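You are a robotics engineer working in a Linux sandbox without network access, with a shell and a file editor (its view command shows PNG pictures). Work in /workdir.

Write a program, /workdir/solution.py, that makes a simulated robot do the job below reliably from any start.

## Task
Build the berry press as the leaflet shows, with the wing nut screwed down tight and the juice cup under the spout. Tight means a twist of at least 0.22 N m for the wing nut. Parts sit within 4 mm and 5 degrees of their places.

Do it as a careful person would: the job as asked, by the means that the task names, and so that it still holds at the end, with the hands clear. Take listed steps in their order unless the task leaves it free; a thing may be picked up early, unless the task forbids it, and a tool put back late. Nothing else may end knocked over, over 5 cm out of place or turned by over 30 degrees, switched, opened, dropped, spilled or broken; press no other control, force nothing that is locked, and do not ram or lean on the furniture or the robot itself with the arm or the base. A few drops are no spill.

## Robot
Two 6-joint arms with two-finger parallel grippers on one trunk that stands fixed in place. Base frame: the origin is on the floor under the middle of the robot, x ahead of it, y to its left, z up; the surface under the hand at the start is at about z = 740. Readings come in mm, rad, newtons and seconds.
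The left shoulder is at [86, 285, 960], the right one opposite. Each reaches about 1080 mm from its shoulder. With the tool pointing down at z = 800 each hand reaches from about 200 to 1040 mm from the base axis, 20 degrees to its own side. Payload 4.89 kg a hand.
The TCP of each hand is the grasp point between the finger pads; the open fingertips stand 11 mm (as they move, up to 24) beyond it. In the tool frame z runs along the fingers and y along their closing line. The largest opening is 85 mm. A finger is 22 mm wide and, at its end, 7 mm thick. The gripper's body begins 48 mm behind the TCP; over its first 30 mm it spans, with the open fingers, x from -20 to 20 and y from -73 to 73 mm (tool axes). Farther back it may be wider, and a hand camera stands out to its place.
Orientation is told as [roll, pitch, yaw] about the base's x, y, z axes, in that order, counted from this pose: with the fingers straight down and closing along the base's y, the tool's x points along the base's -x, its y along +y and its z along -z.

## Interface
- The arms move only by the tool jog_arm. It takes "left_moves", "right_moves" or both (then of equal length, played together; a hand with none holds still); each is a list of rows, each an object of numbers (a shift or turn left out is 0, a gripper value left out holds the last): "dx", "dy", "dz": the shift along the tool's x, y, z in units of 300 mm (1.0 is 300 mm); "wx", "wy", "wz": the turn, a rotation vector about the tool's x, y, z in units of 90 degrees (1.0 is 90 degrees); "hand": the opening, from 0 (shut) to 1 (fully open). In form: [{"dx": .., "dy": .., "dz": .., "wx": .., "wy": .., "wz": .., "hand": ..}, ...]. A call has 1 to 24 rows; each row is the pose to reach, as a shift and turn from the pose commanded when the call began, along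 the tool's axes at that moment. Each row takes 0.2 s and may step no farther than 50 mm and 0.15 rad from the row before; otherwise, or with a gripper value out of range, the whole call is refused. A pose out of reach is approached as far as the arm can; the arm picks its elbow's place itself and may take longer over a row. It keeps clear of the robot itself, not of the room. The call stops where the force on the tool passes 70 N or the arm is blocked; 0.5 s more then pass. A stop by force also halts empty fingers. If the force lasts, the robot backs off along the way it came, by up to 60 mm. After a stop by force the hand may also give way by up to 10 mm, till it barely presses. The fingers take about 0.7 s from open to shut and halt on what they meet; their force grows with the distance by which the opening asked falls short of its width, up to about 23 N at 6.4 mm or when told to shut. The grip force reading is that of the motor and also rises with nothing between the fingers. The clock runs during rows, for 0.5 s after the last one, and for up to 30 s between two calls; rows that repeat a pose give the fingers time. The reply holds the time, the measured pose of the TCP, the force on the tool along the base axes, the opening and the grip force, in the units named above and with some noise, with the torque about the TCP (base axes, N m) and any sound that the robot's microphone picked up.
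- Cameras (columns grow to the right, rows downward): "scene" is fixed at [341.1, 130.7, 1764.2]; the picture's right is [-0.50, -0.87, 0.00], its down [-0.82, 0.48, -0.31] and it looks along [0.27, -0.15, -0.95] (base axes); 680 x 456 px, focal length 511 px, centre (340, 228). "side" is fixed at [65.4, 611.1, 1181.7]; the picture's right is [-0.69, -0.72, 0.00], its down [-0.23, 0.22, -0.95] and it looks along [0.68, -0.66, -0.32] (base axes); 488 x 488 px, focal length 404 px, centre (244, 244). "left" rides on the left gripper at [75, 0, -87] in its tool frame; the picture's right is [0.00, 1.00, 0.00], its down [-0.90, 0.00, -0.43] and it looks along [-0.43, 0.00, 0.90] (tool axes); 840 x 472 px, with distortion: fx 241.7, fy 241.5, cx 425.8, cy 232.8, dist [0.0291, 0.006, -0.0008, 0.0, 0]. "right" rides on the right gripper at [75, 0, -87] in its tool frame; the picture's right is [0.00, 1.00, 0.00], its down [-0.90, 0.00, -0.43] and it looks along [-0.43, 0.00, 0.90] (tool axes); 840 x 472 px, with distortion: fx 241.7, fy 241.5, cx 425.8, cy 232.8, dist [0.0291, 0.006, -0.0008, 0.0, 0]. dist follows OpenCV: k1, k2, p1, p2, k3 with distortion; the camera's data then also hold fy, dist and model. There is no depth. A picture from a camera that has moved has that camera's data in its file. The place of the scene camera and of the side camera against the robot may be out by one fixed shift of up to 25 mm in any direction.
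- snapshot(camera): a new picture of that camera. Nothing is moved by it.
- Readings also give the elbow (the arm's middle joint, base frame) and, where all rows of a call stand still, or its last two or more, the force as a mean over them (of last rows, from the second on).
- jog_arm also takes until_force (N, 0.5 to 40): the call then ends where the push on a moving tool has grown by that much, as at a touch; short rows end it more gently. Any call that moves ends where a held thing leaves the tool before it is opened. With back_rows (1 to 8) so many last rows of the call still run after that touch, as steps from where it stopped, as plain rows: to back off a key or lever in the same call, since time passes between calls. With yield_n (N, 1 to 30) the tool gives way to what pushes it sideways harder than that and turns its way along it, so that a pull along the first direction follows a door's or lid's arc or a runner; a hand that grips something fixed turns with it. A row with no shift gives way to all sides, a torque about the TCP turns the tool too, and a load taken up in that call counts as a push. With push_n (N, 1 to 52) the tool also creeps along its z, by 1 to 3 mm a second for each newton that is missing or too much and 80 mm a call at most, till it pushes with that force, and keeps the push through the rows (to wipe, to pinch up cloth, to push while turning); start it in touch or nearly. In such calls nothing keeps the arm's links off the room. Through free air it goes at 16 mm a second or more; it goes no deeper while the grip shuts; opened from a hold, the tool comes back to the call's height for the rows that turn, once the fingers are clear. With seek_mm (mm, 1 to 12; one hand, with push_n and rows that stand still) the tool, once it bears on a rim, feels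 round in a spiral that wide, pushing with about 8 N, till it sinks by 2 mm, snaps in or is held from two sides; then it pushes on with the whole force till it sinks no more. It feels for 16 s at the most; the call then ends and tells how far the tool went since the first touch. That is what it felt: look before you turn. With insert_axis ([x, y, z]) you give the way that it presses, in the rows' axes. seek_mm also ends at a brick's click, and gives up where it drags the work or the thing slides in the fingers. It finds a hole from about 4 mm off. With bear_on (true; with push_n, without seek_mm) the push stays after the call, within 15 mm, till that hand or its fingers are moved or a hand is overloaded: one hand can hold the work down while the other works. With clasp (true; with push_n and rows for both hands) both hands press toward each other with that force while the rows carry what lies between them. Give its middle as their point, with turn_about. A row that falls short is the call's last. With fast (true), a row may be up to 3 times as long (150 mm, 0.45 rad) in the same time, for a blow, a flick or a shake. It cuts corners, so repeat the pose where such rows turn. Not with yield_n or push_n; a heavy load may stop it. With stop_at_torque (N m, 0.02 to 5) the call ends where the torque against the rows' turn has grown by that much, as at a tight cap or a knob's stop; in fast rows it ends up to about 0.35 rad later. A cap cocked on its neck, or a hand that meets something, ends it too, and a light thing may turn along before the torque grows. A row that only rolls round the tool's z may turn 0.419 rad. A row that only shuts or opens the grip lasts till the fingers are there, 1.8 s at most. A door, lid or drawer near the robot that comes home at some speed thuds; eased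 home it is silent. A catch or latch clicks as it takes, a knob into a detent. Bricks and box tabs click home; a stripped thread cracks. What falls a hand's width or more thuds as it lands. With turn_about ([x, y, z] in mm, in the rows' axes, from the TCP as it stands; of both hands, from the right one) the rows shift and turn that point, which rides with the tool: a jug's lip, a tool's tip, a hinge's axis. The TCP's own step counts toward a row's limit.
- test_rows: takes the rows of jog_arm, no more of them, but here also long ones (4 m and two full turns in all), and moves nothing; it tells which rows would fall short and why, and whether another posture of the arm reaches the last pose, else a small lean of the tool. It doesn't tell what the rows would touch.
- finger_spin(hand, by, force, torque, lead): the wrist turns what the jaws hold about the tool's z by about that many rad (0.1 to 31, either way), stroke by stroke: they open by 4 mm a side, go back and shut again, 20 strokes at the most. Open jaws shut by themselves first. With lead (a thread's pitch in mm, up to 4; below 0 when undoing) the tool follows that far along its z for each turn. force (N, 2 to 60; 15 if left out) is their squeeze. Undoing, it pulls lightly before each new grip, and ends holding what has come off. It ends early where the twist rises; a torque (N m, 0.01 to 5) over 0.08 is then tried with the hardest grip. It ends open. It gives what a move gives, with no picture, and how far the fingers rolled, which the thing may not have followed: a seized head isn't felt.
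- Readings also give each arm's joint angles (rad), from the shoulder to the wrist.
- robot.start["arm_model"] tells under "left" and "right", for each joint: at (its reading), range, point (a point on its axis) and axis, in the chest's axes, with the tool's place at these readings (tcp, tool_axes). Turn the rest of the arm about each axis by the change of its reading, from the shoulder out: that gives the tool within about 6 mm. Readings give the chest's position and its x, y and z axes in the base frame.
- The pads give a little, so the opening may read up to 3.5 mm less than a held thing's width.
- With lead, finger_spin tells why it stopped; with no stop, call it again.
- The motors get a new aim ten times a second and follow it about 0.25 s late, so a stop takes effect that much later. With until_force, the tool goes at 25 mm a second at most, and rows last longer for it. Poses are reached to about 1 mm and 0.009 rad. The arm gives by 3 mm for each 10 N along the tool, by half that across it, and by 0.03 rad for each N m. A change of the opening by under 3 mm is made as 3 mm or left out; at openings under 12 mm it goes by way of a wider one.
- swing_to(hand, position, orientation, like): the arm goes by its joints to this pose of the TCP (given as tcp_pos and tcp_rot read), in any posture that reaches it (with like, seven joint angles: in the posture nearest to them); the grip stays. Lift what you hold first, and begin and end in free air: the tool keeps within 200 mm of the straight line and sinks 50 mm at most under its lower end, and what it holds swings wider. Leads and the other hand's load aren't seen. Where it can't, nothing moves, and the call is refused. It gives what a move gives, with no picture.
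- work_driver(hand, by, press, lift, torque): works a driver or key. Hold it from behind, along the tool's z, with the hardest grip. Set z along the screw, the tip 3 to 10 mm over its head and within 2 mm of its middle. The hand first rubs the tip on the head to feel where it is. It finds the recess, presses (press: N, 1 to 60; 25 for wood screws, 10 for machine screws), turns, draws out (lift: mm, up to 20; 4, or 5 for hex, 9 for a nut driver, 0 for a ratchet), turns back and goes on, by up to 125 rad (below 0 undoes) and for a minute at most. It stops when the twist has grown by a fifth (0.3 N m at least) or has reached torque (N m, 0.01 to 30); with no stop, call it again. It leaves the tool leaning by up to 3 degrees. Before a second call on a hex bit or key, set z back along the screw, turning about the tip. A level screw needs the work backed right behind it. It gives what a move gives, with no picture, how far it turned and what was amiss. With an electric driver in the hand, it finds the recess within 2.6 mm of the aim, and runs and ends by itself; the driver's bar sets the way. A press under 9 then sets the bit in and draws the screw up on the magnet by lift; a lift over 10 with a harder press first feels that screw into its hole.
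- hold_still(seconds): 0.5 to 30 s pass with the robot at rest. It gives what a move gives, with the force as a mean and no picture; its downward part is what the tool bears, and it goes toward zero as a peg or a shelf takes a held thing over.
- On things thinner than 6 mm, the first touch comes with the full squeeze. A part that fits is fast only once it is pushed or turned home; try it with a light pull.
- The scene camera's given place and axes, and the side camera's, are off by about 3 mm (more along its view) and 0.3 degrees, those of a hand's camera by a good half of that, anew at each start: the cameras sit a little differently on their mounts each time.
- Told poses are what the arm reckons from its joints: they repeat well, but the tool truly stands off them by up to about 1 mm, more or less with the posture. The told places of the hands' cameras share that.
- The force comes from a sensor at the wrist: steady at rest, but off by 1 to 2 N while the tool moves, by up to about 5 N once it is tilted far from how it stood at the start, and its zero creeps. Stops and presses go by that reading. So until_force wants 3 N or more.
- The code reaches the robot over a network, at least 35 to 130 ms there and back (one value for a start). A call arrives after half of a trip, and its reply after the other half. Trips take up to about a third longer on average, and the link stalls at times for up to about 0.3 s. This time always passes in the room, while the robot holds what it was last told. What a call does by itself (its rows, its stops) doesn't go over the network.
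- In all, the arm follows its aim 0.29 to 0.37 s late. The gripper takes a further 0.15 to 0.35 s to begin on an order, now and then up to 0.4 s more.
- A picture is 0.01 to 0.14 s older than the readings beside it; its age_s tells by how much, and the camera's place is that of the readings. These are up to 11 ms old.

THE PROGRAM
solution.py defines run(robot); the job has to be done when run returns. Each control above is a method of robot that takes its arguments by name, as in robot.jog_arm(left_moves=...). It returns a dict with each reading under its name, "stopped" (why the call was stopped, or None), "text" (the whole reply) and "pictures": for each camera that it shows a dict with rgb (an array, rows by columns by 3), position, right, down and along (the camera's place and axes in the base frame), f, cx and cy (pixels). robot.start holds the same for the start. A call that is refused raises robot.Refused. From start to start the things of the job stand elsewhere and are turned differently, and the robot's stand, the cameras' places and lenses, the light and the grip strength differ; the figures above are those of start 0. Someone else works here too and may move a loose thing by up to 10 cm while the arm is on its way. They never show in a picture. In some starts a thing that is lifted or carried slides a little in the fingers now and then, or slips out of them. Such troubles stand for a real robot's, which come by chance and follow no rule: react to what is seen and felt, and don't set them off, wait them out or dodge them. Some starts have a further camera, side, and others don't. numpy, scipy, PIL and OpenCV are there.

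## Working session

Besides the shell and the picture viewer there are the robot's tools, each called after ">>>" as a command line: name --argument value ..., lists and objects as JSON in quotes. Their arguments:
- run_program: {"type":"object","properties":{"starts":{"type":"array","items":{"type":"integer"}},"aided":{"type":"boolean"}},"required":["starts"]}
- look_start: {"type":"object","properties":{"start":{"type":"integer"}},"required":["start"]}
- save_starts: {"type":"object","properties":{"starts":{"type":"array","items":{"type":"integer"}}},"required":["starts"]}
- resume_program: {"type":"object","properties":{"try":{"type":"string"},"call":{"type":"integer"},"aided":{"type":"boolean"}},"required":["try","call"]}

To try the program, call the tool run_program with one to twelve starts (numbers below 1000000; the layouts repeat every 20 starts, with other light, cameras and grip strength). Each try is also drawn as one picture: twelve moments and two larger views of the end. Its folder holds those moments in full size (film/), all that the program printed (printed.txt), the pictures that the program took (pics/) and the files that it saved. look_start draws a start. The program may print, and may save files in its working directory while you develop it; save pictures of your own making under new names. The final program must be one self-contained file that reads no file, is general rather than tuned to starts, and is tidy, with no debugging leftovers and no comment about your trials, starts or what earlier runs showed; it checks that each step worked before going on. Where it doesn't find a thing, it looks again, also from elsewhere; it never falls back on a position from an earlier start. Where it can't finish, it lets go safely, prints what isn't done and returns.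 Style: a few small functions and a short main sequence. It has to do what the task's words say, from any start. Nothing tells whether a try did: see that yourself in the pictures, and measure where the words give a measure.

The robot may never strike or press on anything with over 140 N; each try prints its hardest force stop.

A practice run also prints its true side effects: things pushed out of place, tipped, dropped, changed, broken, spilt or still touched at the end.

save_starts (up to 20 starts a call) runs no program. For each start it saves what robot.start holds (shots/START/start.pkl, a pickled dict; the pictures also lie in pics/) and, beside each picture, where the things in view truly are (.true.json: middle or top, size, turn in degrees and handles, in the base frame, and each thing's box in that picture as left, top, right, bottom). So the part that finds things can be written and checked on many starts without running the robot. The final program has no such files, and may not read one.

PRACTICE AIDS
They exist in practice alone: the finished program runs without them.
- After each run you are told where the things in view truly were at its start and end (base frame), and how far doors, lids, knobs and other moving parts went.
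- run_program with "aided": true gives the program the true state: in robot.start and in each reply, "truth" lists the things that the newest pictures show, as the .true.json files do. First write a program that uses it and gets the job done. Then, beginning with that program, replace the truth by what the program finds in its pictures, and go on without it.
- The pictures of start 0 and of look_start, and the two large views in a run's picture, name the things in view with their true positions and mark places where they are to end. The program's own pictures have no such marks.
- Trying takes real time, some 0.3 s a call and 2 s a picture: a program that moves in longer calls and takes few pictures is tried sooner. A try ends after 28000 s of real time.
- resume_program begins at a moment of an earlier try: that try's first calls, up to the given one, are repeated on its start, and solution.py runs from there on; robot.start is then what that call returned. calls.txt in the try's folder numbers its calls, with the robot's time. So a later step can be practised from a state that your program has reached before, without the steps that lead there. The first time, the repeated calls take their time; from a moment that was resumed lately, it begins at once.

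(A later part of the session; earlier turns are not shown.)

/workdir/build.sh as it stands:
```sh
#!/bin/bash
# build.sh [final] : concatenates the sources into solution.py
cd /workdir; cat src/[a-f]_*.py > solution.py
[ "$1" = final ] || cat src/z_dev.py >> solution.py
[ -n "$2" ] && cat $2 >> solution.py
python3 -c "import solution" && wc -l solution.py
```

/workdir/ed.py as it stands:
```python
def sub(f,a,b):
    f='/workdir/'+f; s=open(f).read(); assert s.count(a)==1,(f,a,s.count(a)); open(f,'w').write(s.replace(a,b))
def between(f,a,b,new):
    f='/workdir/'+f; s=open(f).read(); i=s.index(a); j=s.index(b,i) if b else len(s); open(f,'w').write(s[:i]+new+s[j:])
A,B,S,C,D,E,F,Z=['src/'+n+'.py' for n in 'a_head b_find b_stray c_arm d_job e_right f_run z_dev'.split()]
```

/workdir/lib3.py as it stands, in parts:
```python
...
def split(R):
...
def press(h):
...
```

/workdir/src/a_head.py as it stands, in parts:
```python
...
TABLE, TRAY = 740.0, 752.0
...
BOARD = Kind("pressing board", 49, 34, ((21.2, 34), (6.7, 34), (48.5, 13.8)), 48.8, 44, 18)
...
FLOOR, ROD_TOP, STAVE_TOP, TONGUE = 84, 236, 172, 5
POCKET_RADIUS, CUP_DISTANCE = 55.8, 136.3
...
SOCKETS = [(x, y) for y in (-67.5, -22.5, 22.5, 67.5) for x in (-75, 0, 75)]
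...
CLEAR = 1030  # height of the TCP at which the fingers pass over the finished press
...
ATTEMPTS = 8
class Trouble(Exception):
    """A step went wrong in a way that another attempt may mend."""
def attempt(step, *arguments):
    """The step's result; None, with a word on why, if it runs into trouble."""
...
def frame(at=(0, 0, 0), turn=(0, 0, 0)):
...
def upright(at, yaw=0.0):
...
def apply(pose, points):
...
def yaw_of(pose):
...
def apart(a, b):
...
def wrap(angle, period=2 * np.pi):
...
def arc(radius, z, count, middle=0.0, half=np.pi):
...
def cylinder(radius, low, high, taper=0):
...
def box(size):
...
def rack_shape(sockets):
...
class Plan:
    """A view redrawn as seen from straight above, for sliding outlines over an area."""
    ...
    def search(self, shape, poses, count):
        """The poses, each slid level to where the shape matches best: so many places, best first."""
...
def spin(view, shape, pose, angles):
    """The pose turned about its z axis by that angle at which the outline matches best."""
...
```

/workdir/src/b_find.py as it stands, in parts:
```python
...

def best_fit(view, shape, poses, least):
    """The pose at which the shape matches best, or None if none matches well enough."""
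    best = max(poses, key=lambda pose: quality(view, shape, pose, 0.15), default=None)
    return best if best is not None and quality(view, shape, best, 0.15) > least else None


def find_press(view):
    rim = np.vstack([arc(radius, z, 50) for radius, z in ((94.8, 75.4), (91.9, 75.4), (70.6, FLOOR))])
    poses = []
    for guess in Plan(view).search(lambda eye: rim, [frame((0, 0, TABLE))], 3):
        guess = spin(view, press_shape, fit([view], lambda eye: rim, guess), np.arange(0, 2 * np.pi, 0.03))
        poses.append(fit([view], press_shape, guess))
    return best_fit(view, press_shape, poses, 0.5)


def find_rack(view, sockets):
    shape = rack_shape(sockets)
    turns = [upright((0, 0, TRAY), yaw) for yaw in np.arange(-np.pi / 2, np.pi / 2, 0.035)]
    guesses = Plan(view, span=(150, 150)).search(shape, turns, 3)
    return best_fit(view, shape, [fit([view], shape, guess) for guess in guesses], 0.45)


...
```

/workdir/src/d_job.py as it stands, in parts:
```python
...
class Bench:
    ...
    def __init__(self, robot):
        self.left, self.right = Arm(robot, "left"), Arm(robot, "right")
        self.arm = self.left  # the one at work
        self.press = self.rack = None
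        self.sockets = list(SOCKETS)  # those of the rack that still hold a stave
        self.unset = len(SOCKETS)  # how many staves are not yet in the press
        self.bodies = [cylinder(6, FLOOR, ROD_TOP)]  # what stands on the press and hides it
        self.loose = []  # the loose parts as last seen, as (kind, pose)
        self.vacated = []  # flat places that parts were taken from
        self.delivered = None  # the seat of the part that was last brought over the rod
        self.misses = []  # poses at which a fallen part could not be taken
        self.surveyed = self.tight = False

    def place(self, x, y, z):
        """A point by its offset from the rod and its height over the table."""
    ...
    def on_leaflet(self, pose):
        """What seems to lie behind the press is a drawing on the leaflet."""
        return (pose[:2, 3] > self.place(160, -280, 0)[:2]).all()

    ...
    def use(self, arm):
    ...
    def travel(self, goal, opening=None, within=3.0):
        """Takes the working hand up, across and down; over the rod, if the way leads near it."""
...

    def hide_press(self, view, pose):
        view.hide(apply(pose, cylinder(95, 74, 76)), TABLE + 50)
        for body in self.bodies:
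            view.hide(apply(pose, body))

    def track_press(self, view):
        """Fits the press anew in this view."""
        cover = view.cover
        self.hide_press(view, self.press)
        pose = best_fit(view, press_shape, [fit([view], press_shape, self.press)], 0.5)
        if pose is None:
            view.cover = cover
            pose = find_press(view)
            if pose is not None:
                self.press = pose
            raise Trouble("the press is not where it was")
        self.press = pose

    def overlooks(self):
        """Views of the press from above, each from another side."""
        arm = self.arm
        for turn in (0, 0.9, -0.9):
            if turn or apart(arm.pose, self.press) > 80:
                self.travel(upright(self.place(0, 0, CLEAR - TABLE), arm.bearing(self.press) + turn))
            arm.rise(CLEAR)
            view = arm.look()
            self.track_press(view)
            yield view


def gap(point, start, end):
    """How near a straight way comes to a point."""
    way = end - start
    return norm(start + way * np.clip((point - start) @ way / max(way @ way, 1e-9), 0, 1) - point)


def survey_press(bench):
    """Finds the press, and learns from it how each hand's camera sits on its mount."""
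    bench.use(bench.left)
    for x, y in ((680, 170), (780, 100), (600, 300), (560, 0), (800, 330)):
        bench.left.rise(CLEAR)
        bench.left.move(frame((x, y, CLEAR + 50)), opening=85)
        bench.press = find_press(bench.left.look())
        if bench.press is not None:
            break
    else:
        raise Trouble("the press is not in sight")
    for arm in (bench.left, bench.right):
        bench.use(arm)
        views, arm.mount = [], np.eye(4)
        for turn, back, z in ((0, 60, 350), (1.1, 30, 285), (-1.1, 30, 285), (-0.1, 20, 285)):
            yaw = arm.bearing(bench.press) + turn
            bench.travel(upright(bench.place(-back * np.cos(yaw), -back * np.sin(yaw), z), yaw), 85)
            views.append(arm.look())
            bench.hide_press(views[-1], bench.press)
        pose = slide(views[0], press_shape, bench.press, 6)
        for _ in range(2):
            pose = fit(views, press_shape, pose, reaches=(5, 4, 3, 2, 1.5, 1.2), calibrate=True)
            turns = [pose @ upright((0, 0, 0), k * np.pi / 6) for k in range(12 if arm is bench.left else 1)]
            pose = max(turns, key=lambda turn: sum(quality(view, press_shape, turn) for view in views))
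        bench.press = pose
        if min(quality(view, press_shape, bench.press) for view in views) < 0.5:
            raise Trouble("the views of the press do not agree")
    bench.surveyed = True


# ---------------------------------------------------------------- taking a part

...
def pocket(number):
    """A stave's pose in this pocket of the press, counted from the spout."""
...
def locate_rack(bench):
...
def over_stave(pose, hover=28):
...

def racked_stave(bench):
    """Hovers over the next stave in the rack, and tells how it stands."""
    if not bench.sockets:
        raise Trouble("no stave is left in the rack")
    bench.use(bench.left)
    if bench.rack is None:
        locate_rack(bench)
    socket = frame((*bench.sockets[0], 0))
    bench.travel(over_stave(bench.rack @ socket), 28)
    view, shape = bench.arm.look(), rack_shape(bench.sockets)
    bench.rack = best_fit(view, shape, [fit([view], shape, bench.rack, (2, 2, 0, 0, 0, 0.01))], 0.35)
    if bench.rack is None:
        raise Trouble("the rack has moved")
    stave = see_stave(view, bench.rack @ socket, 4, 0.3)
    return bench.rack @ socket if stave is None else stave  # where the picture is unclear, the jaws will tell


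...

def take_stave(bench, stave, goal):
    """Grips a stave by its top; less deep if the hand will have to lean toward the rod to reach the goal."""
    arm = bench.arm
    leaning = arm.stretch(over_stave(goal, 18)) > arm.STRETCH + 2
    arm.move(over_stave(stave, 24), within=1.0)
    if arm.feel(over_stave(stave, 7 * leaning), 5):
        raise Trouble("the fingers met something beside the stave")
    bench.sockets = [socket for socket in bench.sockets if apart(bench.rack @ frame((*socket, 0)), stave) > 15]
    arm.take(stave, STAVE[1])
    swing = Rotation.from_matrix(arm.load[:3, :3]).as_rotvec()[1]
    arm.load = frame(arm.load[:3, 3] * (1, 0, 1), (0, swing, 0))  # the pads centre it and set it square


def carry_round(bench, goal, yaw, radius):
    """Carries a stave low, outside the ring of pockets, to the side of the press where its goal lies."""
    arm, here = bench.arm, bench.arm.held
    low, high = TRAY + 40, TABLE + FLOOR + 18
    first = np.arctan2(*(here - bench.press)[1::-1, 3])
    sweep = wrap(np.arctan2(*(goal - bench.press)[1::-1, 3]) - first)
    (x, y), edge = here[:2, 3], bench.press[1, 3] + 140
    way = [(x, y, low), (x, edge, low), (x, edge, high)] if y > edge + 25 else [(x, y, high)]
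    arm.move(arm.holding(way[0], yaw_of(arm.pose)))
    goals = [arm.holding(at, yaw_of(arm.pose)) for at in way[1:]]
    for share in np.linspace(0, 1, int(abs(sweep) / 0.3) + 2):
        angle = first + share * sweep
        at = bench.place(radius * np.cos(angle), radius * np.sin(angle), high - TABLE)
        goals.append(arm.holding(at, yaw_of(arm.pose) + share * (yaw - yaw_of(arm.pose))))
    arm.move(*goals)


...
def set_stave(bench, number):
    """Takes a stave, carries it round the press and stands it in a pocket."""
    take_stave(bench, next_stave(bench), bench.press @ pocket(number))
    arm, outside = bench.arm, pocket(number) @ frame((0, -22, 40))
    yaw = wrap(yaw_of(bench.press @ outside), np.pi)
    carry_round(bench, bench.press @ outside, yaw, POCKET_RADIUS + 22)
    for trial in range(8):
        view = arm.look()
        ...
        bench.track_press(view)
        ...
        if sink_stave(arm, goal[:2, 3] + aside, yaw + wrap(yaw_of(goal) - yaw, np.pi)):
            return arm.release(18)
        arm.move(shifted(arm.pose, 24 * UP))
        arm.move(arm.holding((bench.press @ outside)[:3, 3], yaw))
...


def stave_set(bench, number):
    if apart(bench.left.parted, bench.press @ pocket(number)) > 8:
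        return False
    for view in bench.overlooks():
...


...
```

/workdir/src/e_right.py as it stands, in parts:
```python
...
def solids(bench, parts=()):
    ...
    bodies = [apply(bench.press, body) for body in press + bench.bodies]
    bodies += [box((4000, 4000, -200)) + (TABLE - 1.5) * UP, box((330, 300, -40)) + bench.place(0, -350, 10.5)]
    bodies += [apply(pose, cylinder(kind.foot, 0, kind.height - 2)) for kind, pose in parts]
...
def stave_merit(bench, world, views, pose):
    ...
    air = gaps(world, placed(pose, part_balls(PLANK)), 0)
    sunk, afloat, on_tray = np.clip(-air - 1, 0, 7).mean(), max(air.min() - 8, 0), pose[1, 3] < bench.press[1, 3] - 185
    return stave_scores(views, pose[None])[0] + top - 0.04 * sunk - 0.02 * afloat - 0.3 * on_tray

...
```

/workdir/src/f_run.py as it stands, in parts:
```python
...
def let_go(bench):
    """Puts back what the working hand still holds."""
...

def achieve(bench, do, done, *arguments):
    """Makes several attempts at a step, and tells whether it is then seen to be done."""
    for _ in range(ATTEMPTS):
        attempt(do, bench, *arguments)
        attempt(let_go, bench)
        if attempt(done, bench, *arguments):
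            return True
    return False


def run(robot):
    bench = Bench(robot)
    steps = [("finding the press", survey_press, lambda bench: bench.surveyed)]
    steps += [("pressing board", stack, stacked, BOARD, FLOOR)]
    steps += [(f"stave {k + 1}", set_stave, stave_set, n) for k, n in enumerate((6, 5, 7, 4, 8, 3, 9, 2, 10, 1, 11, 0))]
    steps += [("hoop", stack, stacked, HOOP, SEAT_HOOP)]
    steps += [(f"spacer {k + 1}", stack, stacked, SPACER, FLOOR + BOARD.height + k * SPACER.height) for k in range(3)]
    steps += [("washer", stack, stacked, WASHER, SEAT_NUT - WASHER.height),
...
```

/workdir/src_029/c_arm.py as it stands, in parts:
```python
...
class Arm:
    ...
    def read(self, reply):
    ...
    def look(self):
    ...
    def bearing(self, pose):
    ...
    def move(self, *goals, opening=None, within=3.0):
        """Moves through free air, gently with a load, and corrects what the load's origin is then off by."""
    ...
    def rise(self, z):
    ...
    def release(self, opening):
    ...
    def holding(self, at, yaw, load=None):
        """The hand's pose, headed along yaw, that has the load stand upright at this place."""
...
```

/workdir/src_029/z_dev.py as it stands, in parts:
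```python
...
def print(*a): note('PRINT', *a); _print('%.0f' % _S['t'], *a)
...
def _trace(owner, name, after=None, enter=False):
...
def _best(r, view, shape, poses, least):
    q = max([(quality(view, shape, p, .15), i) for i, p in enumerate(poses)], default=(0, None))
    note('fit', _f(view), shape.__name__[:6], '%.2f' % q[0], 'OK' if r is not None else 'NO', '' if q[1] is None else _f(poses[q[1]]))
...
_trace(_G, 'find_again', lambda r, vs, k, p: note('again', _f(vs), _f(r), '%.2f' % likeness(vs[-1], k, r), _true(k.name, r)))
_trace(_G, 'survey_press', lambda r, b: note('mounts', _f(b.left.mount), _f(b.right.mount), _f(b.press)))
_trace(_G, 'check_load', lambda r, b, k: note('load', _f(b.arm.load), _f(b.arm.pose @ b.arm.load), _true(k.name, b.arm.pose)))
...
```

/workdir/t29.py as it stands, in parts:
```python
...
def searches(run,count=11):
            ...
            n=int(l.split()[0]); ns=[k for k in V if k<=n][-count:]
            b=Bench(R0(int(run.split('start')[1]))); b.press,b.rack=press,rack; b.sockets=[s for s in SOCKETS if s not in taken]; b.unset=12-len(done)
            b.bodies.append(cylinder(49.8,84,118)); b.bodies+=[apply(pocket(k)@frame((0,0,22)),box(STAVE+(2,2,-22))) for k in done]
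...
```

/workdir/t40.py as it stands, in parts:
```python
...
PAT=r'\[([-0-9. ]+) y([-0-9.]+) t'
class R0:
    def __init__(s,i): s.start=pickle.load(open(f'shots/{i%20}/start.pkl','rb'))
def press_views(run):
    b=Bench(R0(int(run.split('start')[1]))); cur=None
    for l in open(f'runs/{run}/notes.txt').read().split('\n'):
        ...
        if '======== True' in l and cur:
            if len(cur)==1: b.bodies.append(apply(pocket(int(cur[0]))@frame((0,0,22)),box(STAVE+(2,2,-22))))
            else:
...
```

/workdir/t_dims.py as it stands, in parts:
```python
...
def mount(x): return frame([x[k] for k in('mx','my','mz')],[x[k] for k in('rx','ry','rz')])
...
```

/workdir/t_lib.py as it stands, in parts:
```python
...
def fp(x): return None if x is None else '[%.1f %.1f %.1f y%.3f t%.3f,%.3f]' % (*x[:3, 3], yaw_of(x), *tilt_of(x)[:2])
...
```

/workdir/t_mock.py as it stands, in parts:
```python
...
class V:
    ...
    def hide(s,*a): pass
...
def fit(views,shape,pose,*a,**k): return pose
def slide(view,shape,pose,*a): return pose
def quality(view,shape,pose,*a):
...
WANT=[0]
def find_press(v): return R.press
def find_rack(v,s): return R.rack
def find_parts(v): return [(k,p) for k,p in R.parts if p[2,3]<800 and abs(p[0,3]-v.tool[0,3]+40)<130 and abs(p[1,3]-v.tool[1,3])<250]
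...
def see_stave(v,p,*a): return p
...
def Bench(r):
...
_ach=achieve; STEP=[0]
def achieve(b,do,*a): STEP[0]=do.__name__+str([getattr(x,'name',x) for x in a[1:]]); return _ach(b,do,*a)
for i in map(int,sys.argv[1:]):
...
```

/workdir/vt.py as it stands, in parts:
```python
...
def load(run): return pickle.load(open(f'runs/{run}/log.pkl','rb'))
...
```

```bash
cd /workdir && cp -r src src_030 && cat > o.py <<'E'
from ed import *
between(B,"def best_fit","def find_rack",'''def best_fit(view, shape, poses, least):
    """The pose at which the shape matches best, or None if none matches well enough."""
    best = max(poses, key=lambda pose: quality(view, shape, pose, 0.1), default=None)
    return best if best is not None and quality(view, shape, best, 0.1) > least else None


def find_press(view, hide):
    """The pose of the press, or None; hide marks in the view what the press covers of itself."""
    rim = np.vstack([arc(radius, z, 50) for radius, z in ((94.8, 75.4), (91.9, 75.4), (70.6, FLOOR))])
    cover = view.cover
    for guess in Plan(view).search(lambda eye: rim, [frame((0, 0, TABLE))], 3):
        view.cover = cover
        hide(view, guess)
        guess = spin(view, press_shape, fit([view], lambda eye: rim, guess), np.arange(0, 2 * np.pi, 0.03))
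        pose = best_fit(view, press_shape, [fit([view], press_shape, guess)], 0.5)
        if pose is not None:
            return pose
    return None


''')
sub(D,'''        self.press = self.rack = None
''','''        self.press = self.rack = None
        self.site = None  # where the rod stood when it was first seen
        self.lost = True  # whether the press has to be searched for
''')
sub(D,"        self.delivered = None  # the seat of the part that was last brought over the rod\n","        self.delivered = None  # the seat or the pocket that a part was last brought to\n")
sub(D,"        self.surveyed = self.tight = False\n","        self.tight = False\n")
sub(D,"(pose[:2, 3] > self.place(160, -280, 0)[:2]).all()","(pose[:2, 3] > self.site[:2] + (160, -280)).all()")
between(D,"    def hide_press","def gap(",'''    def hide_press(self, view, pose):
        view.hide(apply(pose, cylinder(95, 74, 76)), TABLE + 50)
        for body in self.bodies:
            view.hide(apply(pose, body))
        if self.lost and self.unset < len(SOCKETS):  # the staves may then stand on any side
            view.hide(apply(pose, cylinder(64, FLOOR + 1, STAVE_TOP)))

    def track_press(self, view):
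        """Fits the press anew in this view."""
        self.lost = False
        self.hide_press(view, self.press)
        pose = best_fit(view, press_shape, [fit([view], press_shape, self.press)], 0.5)
        if pose is None:
            self.lost = True
            raise Trouble("the press is not seen where it was")
        self.press = pose

    def overlooks(self):
        """Views of the press from above, each from another side."""
        arm = self.arm
        for turn in (0, 0.9, -0.9):
            if turn or apart(arm.pose, self.press) > 80:
                self.travel(upright(self.place(0, 0, CLEAR - TABLE), arm.bearing(self.press) + turn))
            arm.rise(CLEAR)
            view = arm.look()
            attempt(self.track_press, view)
            if not self.lost:
                yield view
        if self.lost:
            raise Trouble("the press has been moved")


''')
between(D,"def survey_press","# ---------------------------------------------------------------- taking a part",'''def measure_press(bench, calibrate):
    """Fits the press in views from all round; with calibrate, also how the hand's camera sits on its mount."""
    arm, views = bench.arm, []
    for turn, back, z in ((0, 60, 350), (1.1, 30, 285), (-1.1, 30, 285), (-0.1, 20, 285)):
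        yaw = arm.bearing(bench.press) + turn
        bench.travel(upright(bench.place(-back * np.cos(yaw), -back * np.sin(yaw), z), yaw), 85)
        views.append(arm.look())
        bench.hide_press(views[-1], bench.press)
    if calibrate:
        arm.mount = np.eye(4)
    pose = slide(views[0], press_shape, bench.press, 6)
    for _ in range(2):
        pose = fit(views, press_shape, pose, reaches=(5, 4, 3, 2, 1.5, 1.2), calibrate=calibrate)
        turns = [pose @ upright((0, 0, 0), k * np.pi / 6) for k in range(12 if arm is bench.left else 1)]
        pose = max(turns, key=lambda turn: sum(quality(view, press_shape, turn, 0.1) for view in views))
    if min(quality(view, press_shape, pose, 0.1) for view in views) < 0.5:
        raise Trouble("the views of the press do not agree")
    bench.press = pose


def locate_press(bench):
    """Searches the table for the press; the first time, both cameras are calibrated on it."""
    bench.use(bench.left)
    for x, y in ((680, 170), (780, 100), (600, 300), (560, 0), (800, 330)):
        bench.left.rise(CLEAR)
        bench.left.move(frame((x, y, CLEAR + 50)), opening=85)
        pose = find_press(bench.left.look(), bench.hide_press)
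        if pose is not None:
            break
    else:
        raise Trouble("the press is not in sight")
    bench.press = pose
    measure_press(bench, bench.site is None)
    if bench.site is None:
        bench.use(bench.right)
        measure_press(bench, True)
        bench.site = bench.place(0, 0, 0)
    bench.lost = False


''')
between(D,"def racked_stave","def take_stave",'''def see_racked(bench, socket):
    """Hovers over a socket of the rack, and tells how the stave in it stands; None if none is seen."""
    bench.use(bench.left)
    if bench.rack is None:
        locate_rack(bench)
    bench.travel(over_stave(bench.rack @ frame((*socket, 0))), 28)
    view, shape = bench.arm.look(), rack_shape(bench.sockets)
    bench.rack = best_fit(view, shape, [fit([view], shape, bench.rack, (2, 2, 0, 0, 0, 0.01))], 0.35)
    if bench.rack is None:
        raise Trouble("the rack has moved")
    return see_stave(view, bench.rack @ frame((*socket, 0)), 4, 0.37)


def racked_stave(bench):
    """Hovers over the next stave in the rack and tells how it stands; if that is unclear, the jaws will tell."""
    if not bench.sockets:
        raise Trouble("no stave is left in the rack")
    stave = see_racked(bench, bench.sockets[0])
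    return bench.rack @ frame((*bench.sockets[0], 0)) if stave is None else stave


def next_stave(bench):
    """Hovers over the stave to take: one that has slipped, back into its socket or elsewhere, comes first."""
    if len(bench.sockets) < bench.unset:
        stave = see_racked(bench, [socket for socket in SOCKETS if socket not in bench.sockets][-1])
        for _ in range(3):
            if stave is None:
                stave = attempt(regain_stave, bench)
                let_go(bench)
        if stave is not None:
            return stave
    return racked_stave(bench)


''')
sub(D,'''def carry_round(bench, goal, yaw, radius):
    """Carries a stave low, outside the ring of pockets, to the side of the press where its goal lies."""
''','''def carry_round(bench, goal, yaw):
    """Carries a stave low, well outside the ring of pockets, to its goal beside one of them."""
''')
sub(D,"bench.place(radius * np.cos(angle), radius * np.sin(angle), high - TABLE)","bench.place(95 * np.cos(angle), 95 * np.sin(angle), high - TABLE)")
sub(D,'''    arm.move(*goals)
''','''    arm.move(*goals, arm.holding(goal[:3, 3], yaw))
''')
sub(D,"carry_round(bench, bench.press @ outside, yaw, POCKET_RADIUS + 22)","carry_round(bench, bench.press @ outside, yaw)")
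sub(D,'''            return arm.release(18)
''','''            bench.delivered = number
            return arm.release(18)
''')
sub(D,"    if apart(bench.left.parted, bench.press @ pocket(number)) > 8:\n","    if bench.delivered != number:\n")
sub(E,"box((330, 300, -40)) + bench.place(0, -350, 10.5)","box((330, 300, -40)) + bench.site + (0, -350, 10.5)")
sub(E,'''    sunk, afloat, on_tray = np.clip(-air - 1, 0, 7).mean(), max(air.min() - 8, 0), pose[1, 3] < bench.press[1, 3] - 185
''','''    sunk, afloat, on_tray = np.clip(-air - 1, 0, 7).mean(), max(air.min() - 8, 0), pose[1, 3] < bench.site[1] - 185
''')
between(F,"def achieve","    steps += [(f\"stave",'''def achieve(bench, do, done, *arguments):
    """Makes several attempts at a step, and tells whether it is then seen to be done."""
    for _ in range(ATTEMPTS):
        if bench.lost:
            attempt(locate_press, bench)
        else:
            attempt(do, bench, *arguments)
            attempt(let_go, bench)
        if not bench.lost and attempt(done, bench, *arguments):
            return True
    return False


def run(robot):
    bench = Bench(robot)
    steps = [("pressing board", stack, stacked, BOARD, FLOOR)]
''')
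sub(Z,"_trace(_G, 'survey_press'","_trace(_G, 'locate_press'")
sub(Z,"quality(view, shape, p, .15), i)","quality(view, shape, p, .1), i)")
E
python3 o.py && sed -i 's/^def find_press(v): /def find_press(v,h): /' t_mock.py && sed -i 's/b.press,b.rack=press,rack;/b.press,b.rack=press,rack; b.site=b.place(0,0,0); b.lost=False;/' t29.py && sed -i "s/cur=None$/cur=None; b.lost=False/; s/if len(cur)==1: b.bodies/if len(cur)==1: b.unset-=1; b.bodies/" t40.py && ./build.sh && python3 t_mock.py 0 12 && cat > t41.py <<'E'
exec(open('t40.py').read().split("if __name__")[0])
for run in ['030_start139']:
    for b,n,q,cur in press_views(run):
        if n in (417,500) and q==0:
            v=view(run,n); b.press=upright((814.3,196.1,740),-1.619); b.track_press(v); print(n,fp(b.press),quality(v,press_shape,b.press,.1))
res=[]
for run in sorted(glob.glob('runs/029_start*')+glob.glob('runs/030_start*'))[int(sys.argv[1])::2]:
    run=run[5:]; b0=Bench(R0(int(run[-3:]))); N=open(f'runs/{run}/notes.txt').read().split('\n'); l=[l for l in N if ' press_ ' in l][0]; m=re.search(PAT,l)
    p=find_press(view(run,int(l.split()[3][1:])),b0.hide_press); t=upright(list(map(float,m.group(1).split())),float(m.group(2)))
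    if p is None or apart(p,t)>2 or abs(wrap(yaw_of(p)-yaw_of(t)))>.03: print('FIRST',run,fp(p),fp(t))
    for k,(b,n,q,cur) in enumerate(press_views(run)):
        v=view(run,n)
        if q>.5 and v.tool[2,3]>1020 and v.arm.load[2,3]==0 and k%3==0:
            b.lost=True; p=find_press(v,b.hide_press); b.lost=False
            res.append((len(b.bodies),-1 if p is None else int(apart(p,b.press)<4 and abs(wrap(yaw_of(p)-yaw_of(b.press)))<.06)))
            if res[-1][1]==0: print(run,n,len(b.bodies),fp(p),fp(b.press))
res=np.array(res)
for lo,hi in ((0,7),(7,15),(15,40)): r=res[(res[:,0]>=lo)&(res[:,0]<hi),1]; print(lo,len(r),'ok',(r==1).sum(),'none',(r==-1).sum(),'wrong',(r==0).sum())
E
(python3 t41.py 0 > o1.txt & python3 t41.py 1 > o2.txt; wait); cat o1.txt o2.txt
```

```text
1811 solution.py
The press is built.
0 sim 837 calls 382 pics 107 cpu 2.3 (np.float64(12.5), "stack['washer', 202]")
The press is built.
12 sim 848 calls 384 pics 107 cpu 2.7 (np.float64(12.8), "stack['washer', 202]")
417 [814.3 196.2 740.0 y-1.613 t0.000,0.000] 0.8458317760025316
500 [814.1 196.1 740.0 y-1.616 t0.000,0.000] 0.8496923044466762
029_start124 91 3 [767.1 92.6 740.0 y-1.035 t0.000,0.000] [766.6 92.7 740.0 y-1.554 t0.000,0.000]
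029_start124 303 26 [795.2 114.3 740.0 y0.559 t0.000,0.000] [766.6 95.3 740.0 y-1.564 t0.000,0.000]
029_start124 389 29 [795.9 113.5 740.0 y0.023 t0.000,0.000] [766.8 95.1 740.0 y-1.564 t0.000,0.000]
029_start124 417 31 [766.9 92.7 740.0 y-1.013 t0.000,0.000] [767.0 92.8 740.0 y-1.557 t0.000,0.000]
029_start126 92 3 [653.9 148.1 740.0 y-1.092 t0.000,0.000] [652.8 148.0 740.0 y-1.631 t0.000,0.000]
029_start126 357 27 [666.2 168.5 740.0 y0.974 t0.000,0.000] [650.6 149.3 740.0 y-1.636 t0.000,0.000]
029_start128 425 27 [729.7 133.3 740.0 y0.809 t0.000,0.000] [711.8 114.1 740.0 y-1.382 t0.000,0.000]
029_start128 497 30 [728.3 135.5 740.0 y0.805 t0.000,0.000] [711.8 114.5 740.0 y-1.383 t0.000,0.000]
029_start130 308 26 [612.0 171.6 740.0 y0.309 t0.000,0.000] [601.0 150.6 740.0 y-1.420 t0.000,0.000]
029_start130 381 29 [617.1 169.6 740.0 y0.811 t0.000,0.000] [600.9 150.8 740.0 y-1.417 t0.000,0.000]
029_start132 480 10 [847.5 111.4 740.0 y-0.268 t0.000,0.000] [847.4 111.3 740.0 y-1.325 t0.000,0.000]
029_start132 688 30 [852.2 112.7 740.0 y-1.364 t0.000,0.000] [847.3 111.3 740.0 y-1.328 t0.000,0.000]
029_start134 95 3 [637.0 90.5 740.0 y-1.039 t0.000,0.000] [636.9 91.0 740.0 y-1.557 t0.000,0.000]
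029_start134 384 29 [656.5 100.4 740.0 y0.506 t0.000,0.000] [638.7 90.4 740.0 y-1.563 t0.000,0.000]
029_start134 411 31 [637.5 91.0 740.0 y-0.991 t0.000,0.000] [637.2 90.7 740.0 y-1.558 t0.000,0.000]
030_start136 396 31 [647.9 164.0 740.0 y-1.003 t0.000,0.000] [647.9 164.0 740.0 y-1.529 t0.000,0.000]
030_start138 88 3 [668.2 230.5 740.0 y-1.002 t0.000,0.000] [668.2 230.9 740.0 y-1.524 t0.000,0.000]
030_start138 304 26 [690.0 258.1 740.0 y0.589 t0.000,0.000] [669.6 232.8 740.0 y-1.523 t0.000,0.000]
030_start138 379 29 [691.2 261.4 740.0 y0.087 t0.000,0.000] [669.6 233.3 740.0 y-1.523 t0.000,0.000]
030_start138 408 31 [692.7 217.4 740.0 y-0.472 t0.000,0.000] [669.4 231.2 740.0 y-1.533 t0.000,0.000]
030_start140 96 3 [728.3 126.2 740.0 y-1.038 t0.000,0.000] [728.1 126.3 740.0 y-1.567 t0.000,0.000]
030_start140 303 26 [749.3 152.9 740.0 y1.262 t0.000,0.000] [729.3 125.0 740.0 y-1.562 t0.000,0.000]
030_start140 377 29 [757.9 141.2 740.0 y0.512 t0.000,0.000] [729.2 124.8 740.0 y-1.564 t0.000,0.000]
030_start140 404 31 [728.2 126.7 740.0 y-0.515 t0.000,0.000] [730.3 124.3 740.0 y-1.581 t0.000,0.000]
030_start142 354 26 [797.2 137.6 740.0 y0.685 t0.000,0.000] [768.9 114.3 740.0 y-1.400 t0.000,0.000]
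030_start142 426 29 [797.0 139.0 740.0 y0.710 t0.000,0.000] [768.9 114.3 740.0 y-1.401 t0.000,0.000]
030_start142 454 31 [793.3 99.2 740.0 y0.227 t0.000,0.000] [770.5 114.0 740.0 y-1.400 t0.000,0.000]
030_start144 317 26 [793.7 111.7 740.0 y0.129 t0.000,0.000] [765.4 94.1 740.0 y-1.565 t0.000,0.000]
030_start144 394 29 [792.8 108.8 740.0 y0.610 t0.000,0.000] [765.5 94.3 740.0 y-1.567 t0.000,0.000]
030_start144 425 31 [768.7 94.1 740.0 y-0.242 t0.000,0.000] [764.9 93.5 740.0 y-1.554 t0.000,0.000]
030_start146 305 26 [673.5 164.7 740.0 y-0.016 t0.000,0.000] [651.4 148.4 740.0 y-1.634 t0.000,0.000]
030_start146 380 29 [673.4 164.5 740.0 y0.494 t0.000,0.000] [651.5 148.4 740.0 y-1.636 t0.000,0.000]
030_start146 408 31 [672.8 133.6 740.0 y-0.609 t0.000,0.000] [651.0 146.9 740.0 y-1.635 t0.000,0.000]
0 24 ok 19 none 0 wrong 5
7 25 ok 24 none 0 wrong 1
15 34 ok 6 none 1 wrong 27
417 [814.3 196.2 740.0 y-1.613 t0.000,0.000] 0.8458317760025316
500 [814.1 196.1 740.0 y-1.616 t0.000,0.000] 0.8496923044466762
029_start125 89 3 [595.9 90.8 740.0 y-1.036 t0.000,0.000] [595.5 91.2 740.0 y-1.560 t0.000,0.000]
029_start125 293 26 [617.4 106.8 740.0 y1.067 t0.000,0.000] [597.2 90.7 740.0 y-1.564 t0.000,0.000]
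029_start125 371 29 [617.3 104.7 740.0 y0.596 t0.000,0.000] [597.0 90.2 740.0 y-1.564 t0.000,0.000]
029_start125 398 31 [596.3 91.2 740.0 y0.022 t0.000,0.000] [596.2 91.1 740.0 y-1.564 t0.000,0.000]
029_start127 89 3 [773.7 108.7 740.0 y-1.110 t0.000,0.000] [773.5 108.8 740.0 y-1.639 t0.000,0.000]
029_start127 293 26 [803.1 131.2 740.0 y-0.160 t0.000,0.000] [776.0 110.9 740.0 y-1.666 t0.000,0.000]
029_start127 379 29 [802.0 130.8 740.0 y-0.155 t0.000,0.000] [775.8 110.5 740.0 y-1.664 t0.000,0.000]
029_start127 406 31 [800.7 95.7 740.0 y-0.616 t0.000,0.000] [775.4 108.4 740.0 y-1.652 t0.000,0.000]
029_start129 91 3 [788.5 159.3 740.0 y-1.179 t0.000,0.000] [788.3 159.5 740.0 y-1.697 t0.000,0.000]
029_start129 377 29 [823.0 184.0 740.0 y1.409 t0.000,0.000] [788.6 159.9 740.0 y-1.696 t0.000,0.000]
029_start131 89 3 [671.0 218.0 740.0 y-0.991 t0.000,0.000] [670.9 218.3 740.0 y-1.508 t0.000,0.000]
029_start131 292 26 [695.6 243.7 740.0 y0.591 t0.000,0.000] [672.0 219.0 740.0 y-1.508 t0.000,0.000]
029_start131 367 29 [694.7 245.0 740.0 y1.125 t0.000,0.000] [671.9 219.0 740.0 y-1.507 t0.000,0.000]
029_start131 394 31 [693.3 208.3 740.0 y-0.464 t0.000,0.000] [671.1 217.9 740.0 y-1.511 t0.000,0.000]
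029_start133 91 3 [734.9 69.4 740.0 y-0.910 t0.000,0.000] [734.7 69.4 740.0 y-1.434 t0.000,0.000]
029_start133 302 26 [753.5 88.4 740.0 y0.676 t0.000,0.000] [736.0 68.6 740.0 y-1.440 t0.000,0.000]
029_start133 377 29 [755.3 87.3 740.0 y0.693 t0.000,0.000] [735.9 68.7 740.0 y-1.439 t0.000,0.000]
029_start133 404 31 [755.1 52.7 740.0 y-0.515 t0.000,0.000] [735.4 69.5 740.0 y-1.439 t0.000,0.000]
029_start135 91 3 [828.1 182.9 740.0 y-1.078 t0.000,0.000] [827.9 183.1 740.0 y-1.601 t0.000,0.000]
030_start137 92 3 [793.2 170.9 740.0 y-1.030 t0.000,0.000] [793.1 171.0 740.0 y-1.552 t0.000,0.000]
030_start137 309 14 [829.3 226.8 740.0 y1.498 t0.000,0.000] [793.0 173.4 740.0 y-1.556 t0.000,0.000]
030_start139 659 31 [835.7 179.8 740.0 y-0.718 t0.000,0.000] [813.8 194.0 740.0 y-1.615 t0.000,0.000]
030_start141 415 27 [880.6 254.7 740.0 y0.327 t0.000,0.000] [853.4 264.1 740.0 y-1.759 t0.000,0.000]
030_start141 524 30 [879.6 255.4 740.0 y-0.240 t0.000,0.000] [853.4 264.1 740.0 y-1.757 t0.000,0.000]
030_start145 294 26 [620.9 107.7 740.0 y1.026 t0.000,0.000] [596.2 91.0 740.0 y-1.562 t0.000,0.000]
030_start145 372 29 [618.6 110.6 740.0 y-0.038 t0.000,0.000] [596.3 91.1 740.0 y-1.562 t0.000,0.000]
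030_start152 117 3 [852.0 107.4 740.0 y-0.305 t0.000,0.000] [852.0 107.4 740.0 y-1.356 t0.000,0.000]
030_start152 186 7 [851.3 107.6 740.0 y-2.385 t0.000,0.000] [851.3 107.7 740.0 y-1.343 t0.000,0.000]
030_start152 234 10 [852.7 108.7 740.0 y-0.838 t0.000,0.000] [852.6 108.7 740.0 y-1.348 t0.000,0.000]
0 23 ok 15 none 0 wrong 8
7 26 ok 23 none 0 wrong 3
15 27 ok 4 none 5 wrong 18
```

```bash
cd /workdir; ls; wc -l src/*; cat build.sh; cat t41.py
```

```text
body.py
build.sh
ed.py
ev.sh
left0.pkl
lib0.py
lib1.py
lib2.py
lib3.py
meas.py
o.py
o1.txt
o2.txt
pics
right0.pkl
runs
shots
solution.py
src
src_017
src_021
src_023b
src_024
src_026
src_029
src_030
start0
strays.pkl
t1.py
t10.py
t11.py
t12.py
t13.py
t14.py
t15.py
t16.py
t17.py
t18.py
t19.py
t2.py
t20.py
t21.py
t22.py
t23.py
t24.py
t25.py
t26.py
t27.py
t28.py
t29.py
t3.py
t30.py
t31.py
t32.py
t33.py
t34.py
t35.py
t36.py
t37.py
t38.py
t39.py
t4.py
t40.py
t41.py
t5.py
t6.py
t7.py
t8.py
t9.py
t_dims.py
t_lib.py
t_mock.py
t_parts.py
tr.py
truth.py
v
vt.py
x1.py
x_drop.py
x_exp.py
x_fall.py
x_feed.py
  389 src/a_head.py
  120 src/b_find.py
  157 src/b_stray.py
  147 src/c_arm.py
  588 src/d_job.py
  293 src/e_right.py
   36 src/f_run.py
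   81 src/z_dev.py
 1811 total
#!/bin/bash
# build.sh [final] : concatenates the sources into solution.py
cd /workdir; cat src/[a-f]_*.py > solution.py
[ "$1" = final ] || cat src/z_dev.py >> solution.py
[ -n "$2" ] && cat $2 >> solution.py
python3 -c "import solution" && wc -l solution.py
exec(open('t40.py').read().split("if __name__")[0])
for run in ['030_start139']:
    for b,n,q,cur in press_views(run):
        if n in (417,500) and q==0:
            v=view(run,n); b.press=upright((814.3,196.1,740),-1.619); b.track_press(v); print(n,fp(b.press),quality(v,press_shape,b.press,.1))
res=[]
for run in sorted(glob.glob('runs/029_start*')+glob.glob('runs/030_start*'))[int(sys.argv[1])::2]:
    run=run[5:]; b0=Bench(R0(int(run[-3:]))); N=open(f'runs/{run}/notes.txt').read().split('\n'); l=[l for l in N if ' press_ ' in l][0]; m=re.search(PAT,l)
    p=find_press(view(run,int(l.split()[3][1:])),b0.hide_press); t=upright(list(map(float,m.group(1).split())),float(m.group(2)))
    if p is None or apart(p,t)>2 or abs(wrap(yaw_of(p)-yaw_of(t)))>.03: print('FIRST',run,fp(p),fp(t))
    for k,(b,n,q,cur) in enumerate(press_views(run)):
        v=view(run,n)
        if q>.5 and v.tool[2,3]>1020 and v.arm.load[2,3]==0 and k%3==0:
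            b.lost=True; p=find_press(v,b.hide_press); b.lost=False
            res.append((len(b.bodies),-1 if p is None else int(apart(p,b.press)<4 and abs(wrap(yaw_of(p)-yaw_of(b.press)))<.06)))
            if res[-1][1]==0: print(run,n,len(b.bodies),fp(p),fp(b.press))
res=np.array(res)
for lo,hi in ((0,7),(7,15),(15,40)): r=res[(res[:,0]>=lo)&(res[:,0]<hi),1]; print(lo,len(r),'ok',(r==1).sum(),'none',(r==-1).sum(),'wrong',(r==0).sum())
```

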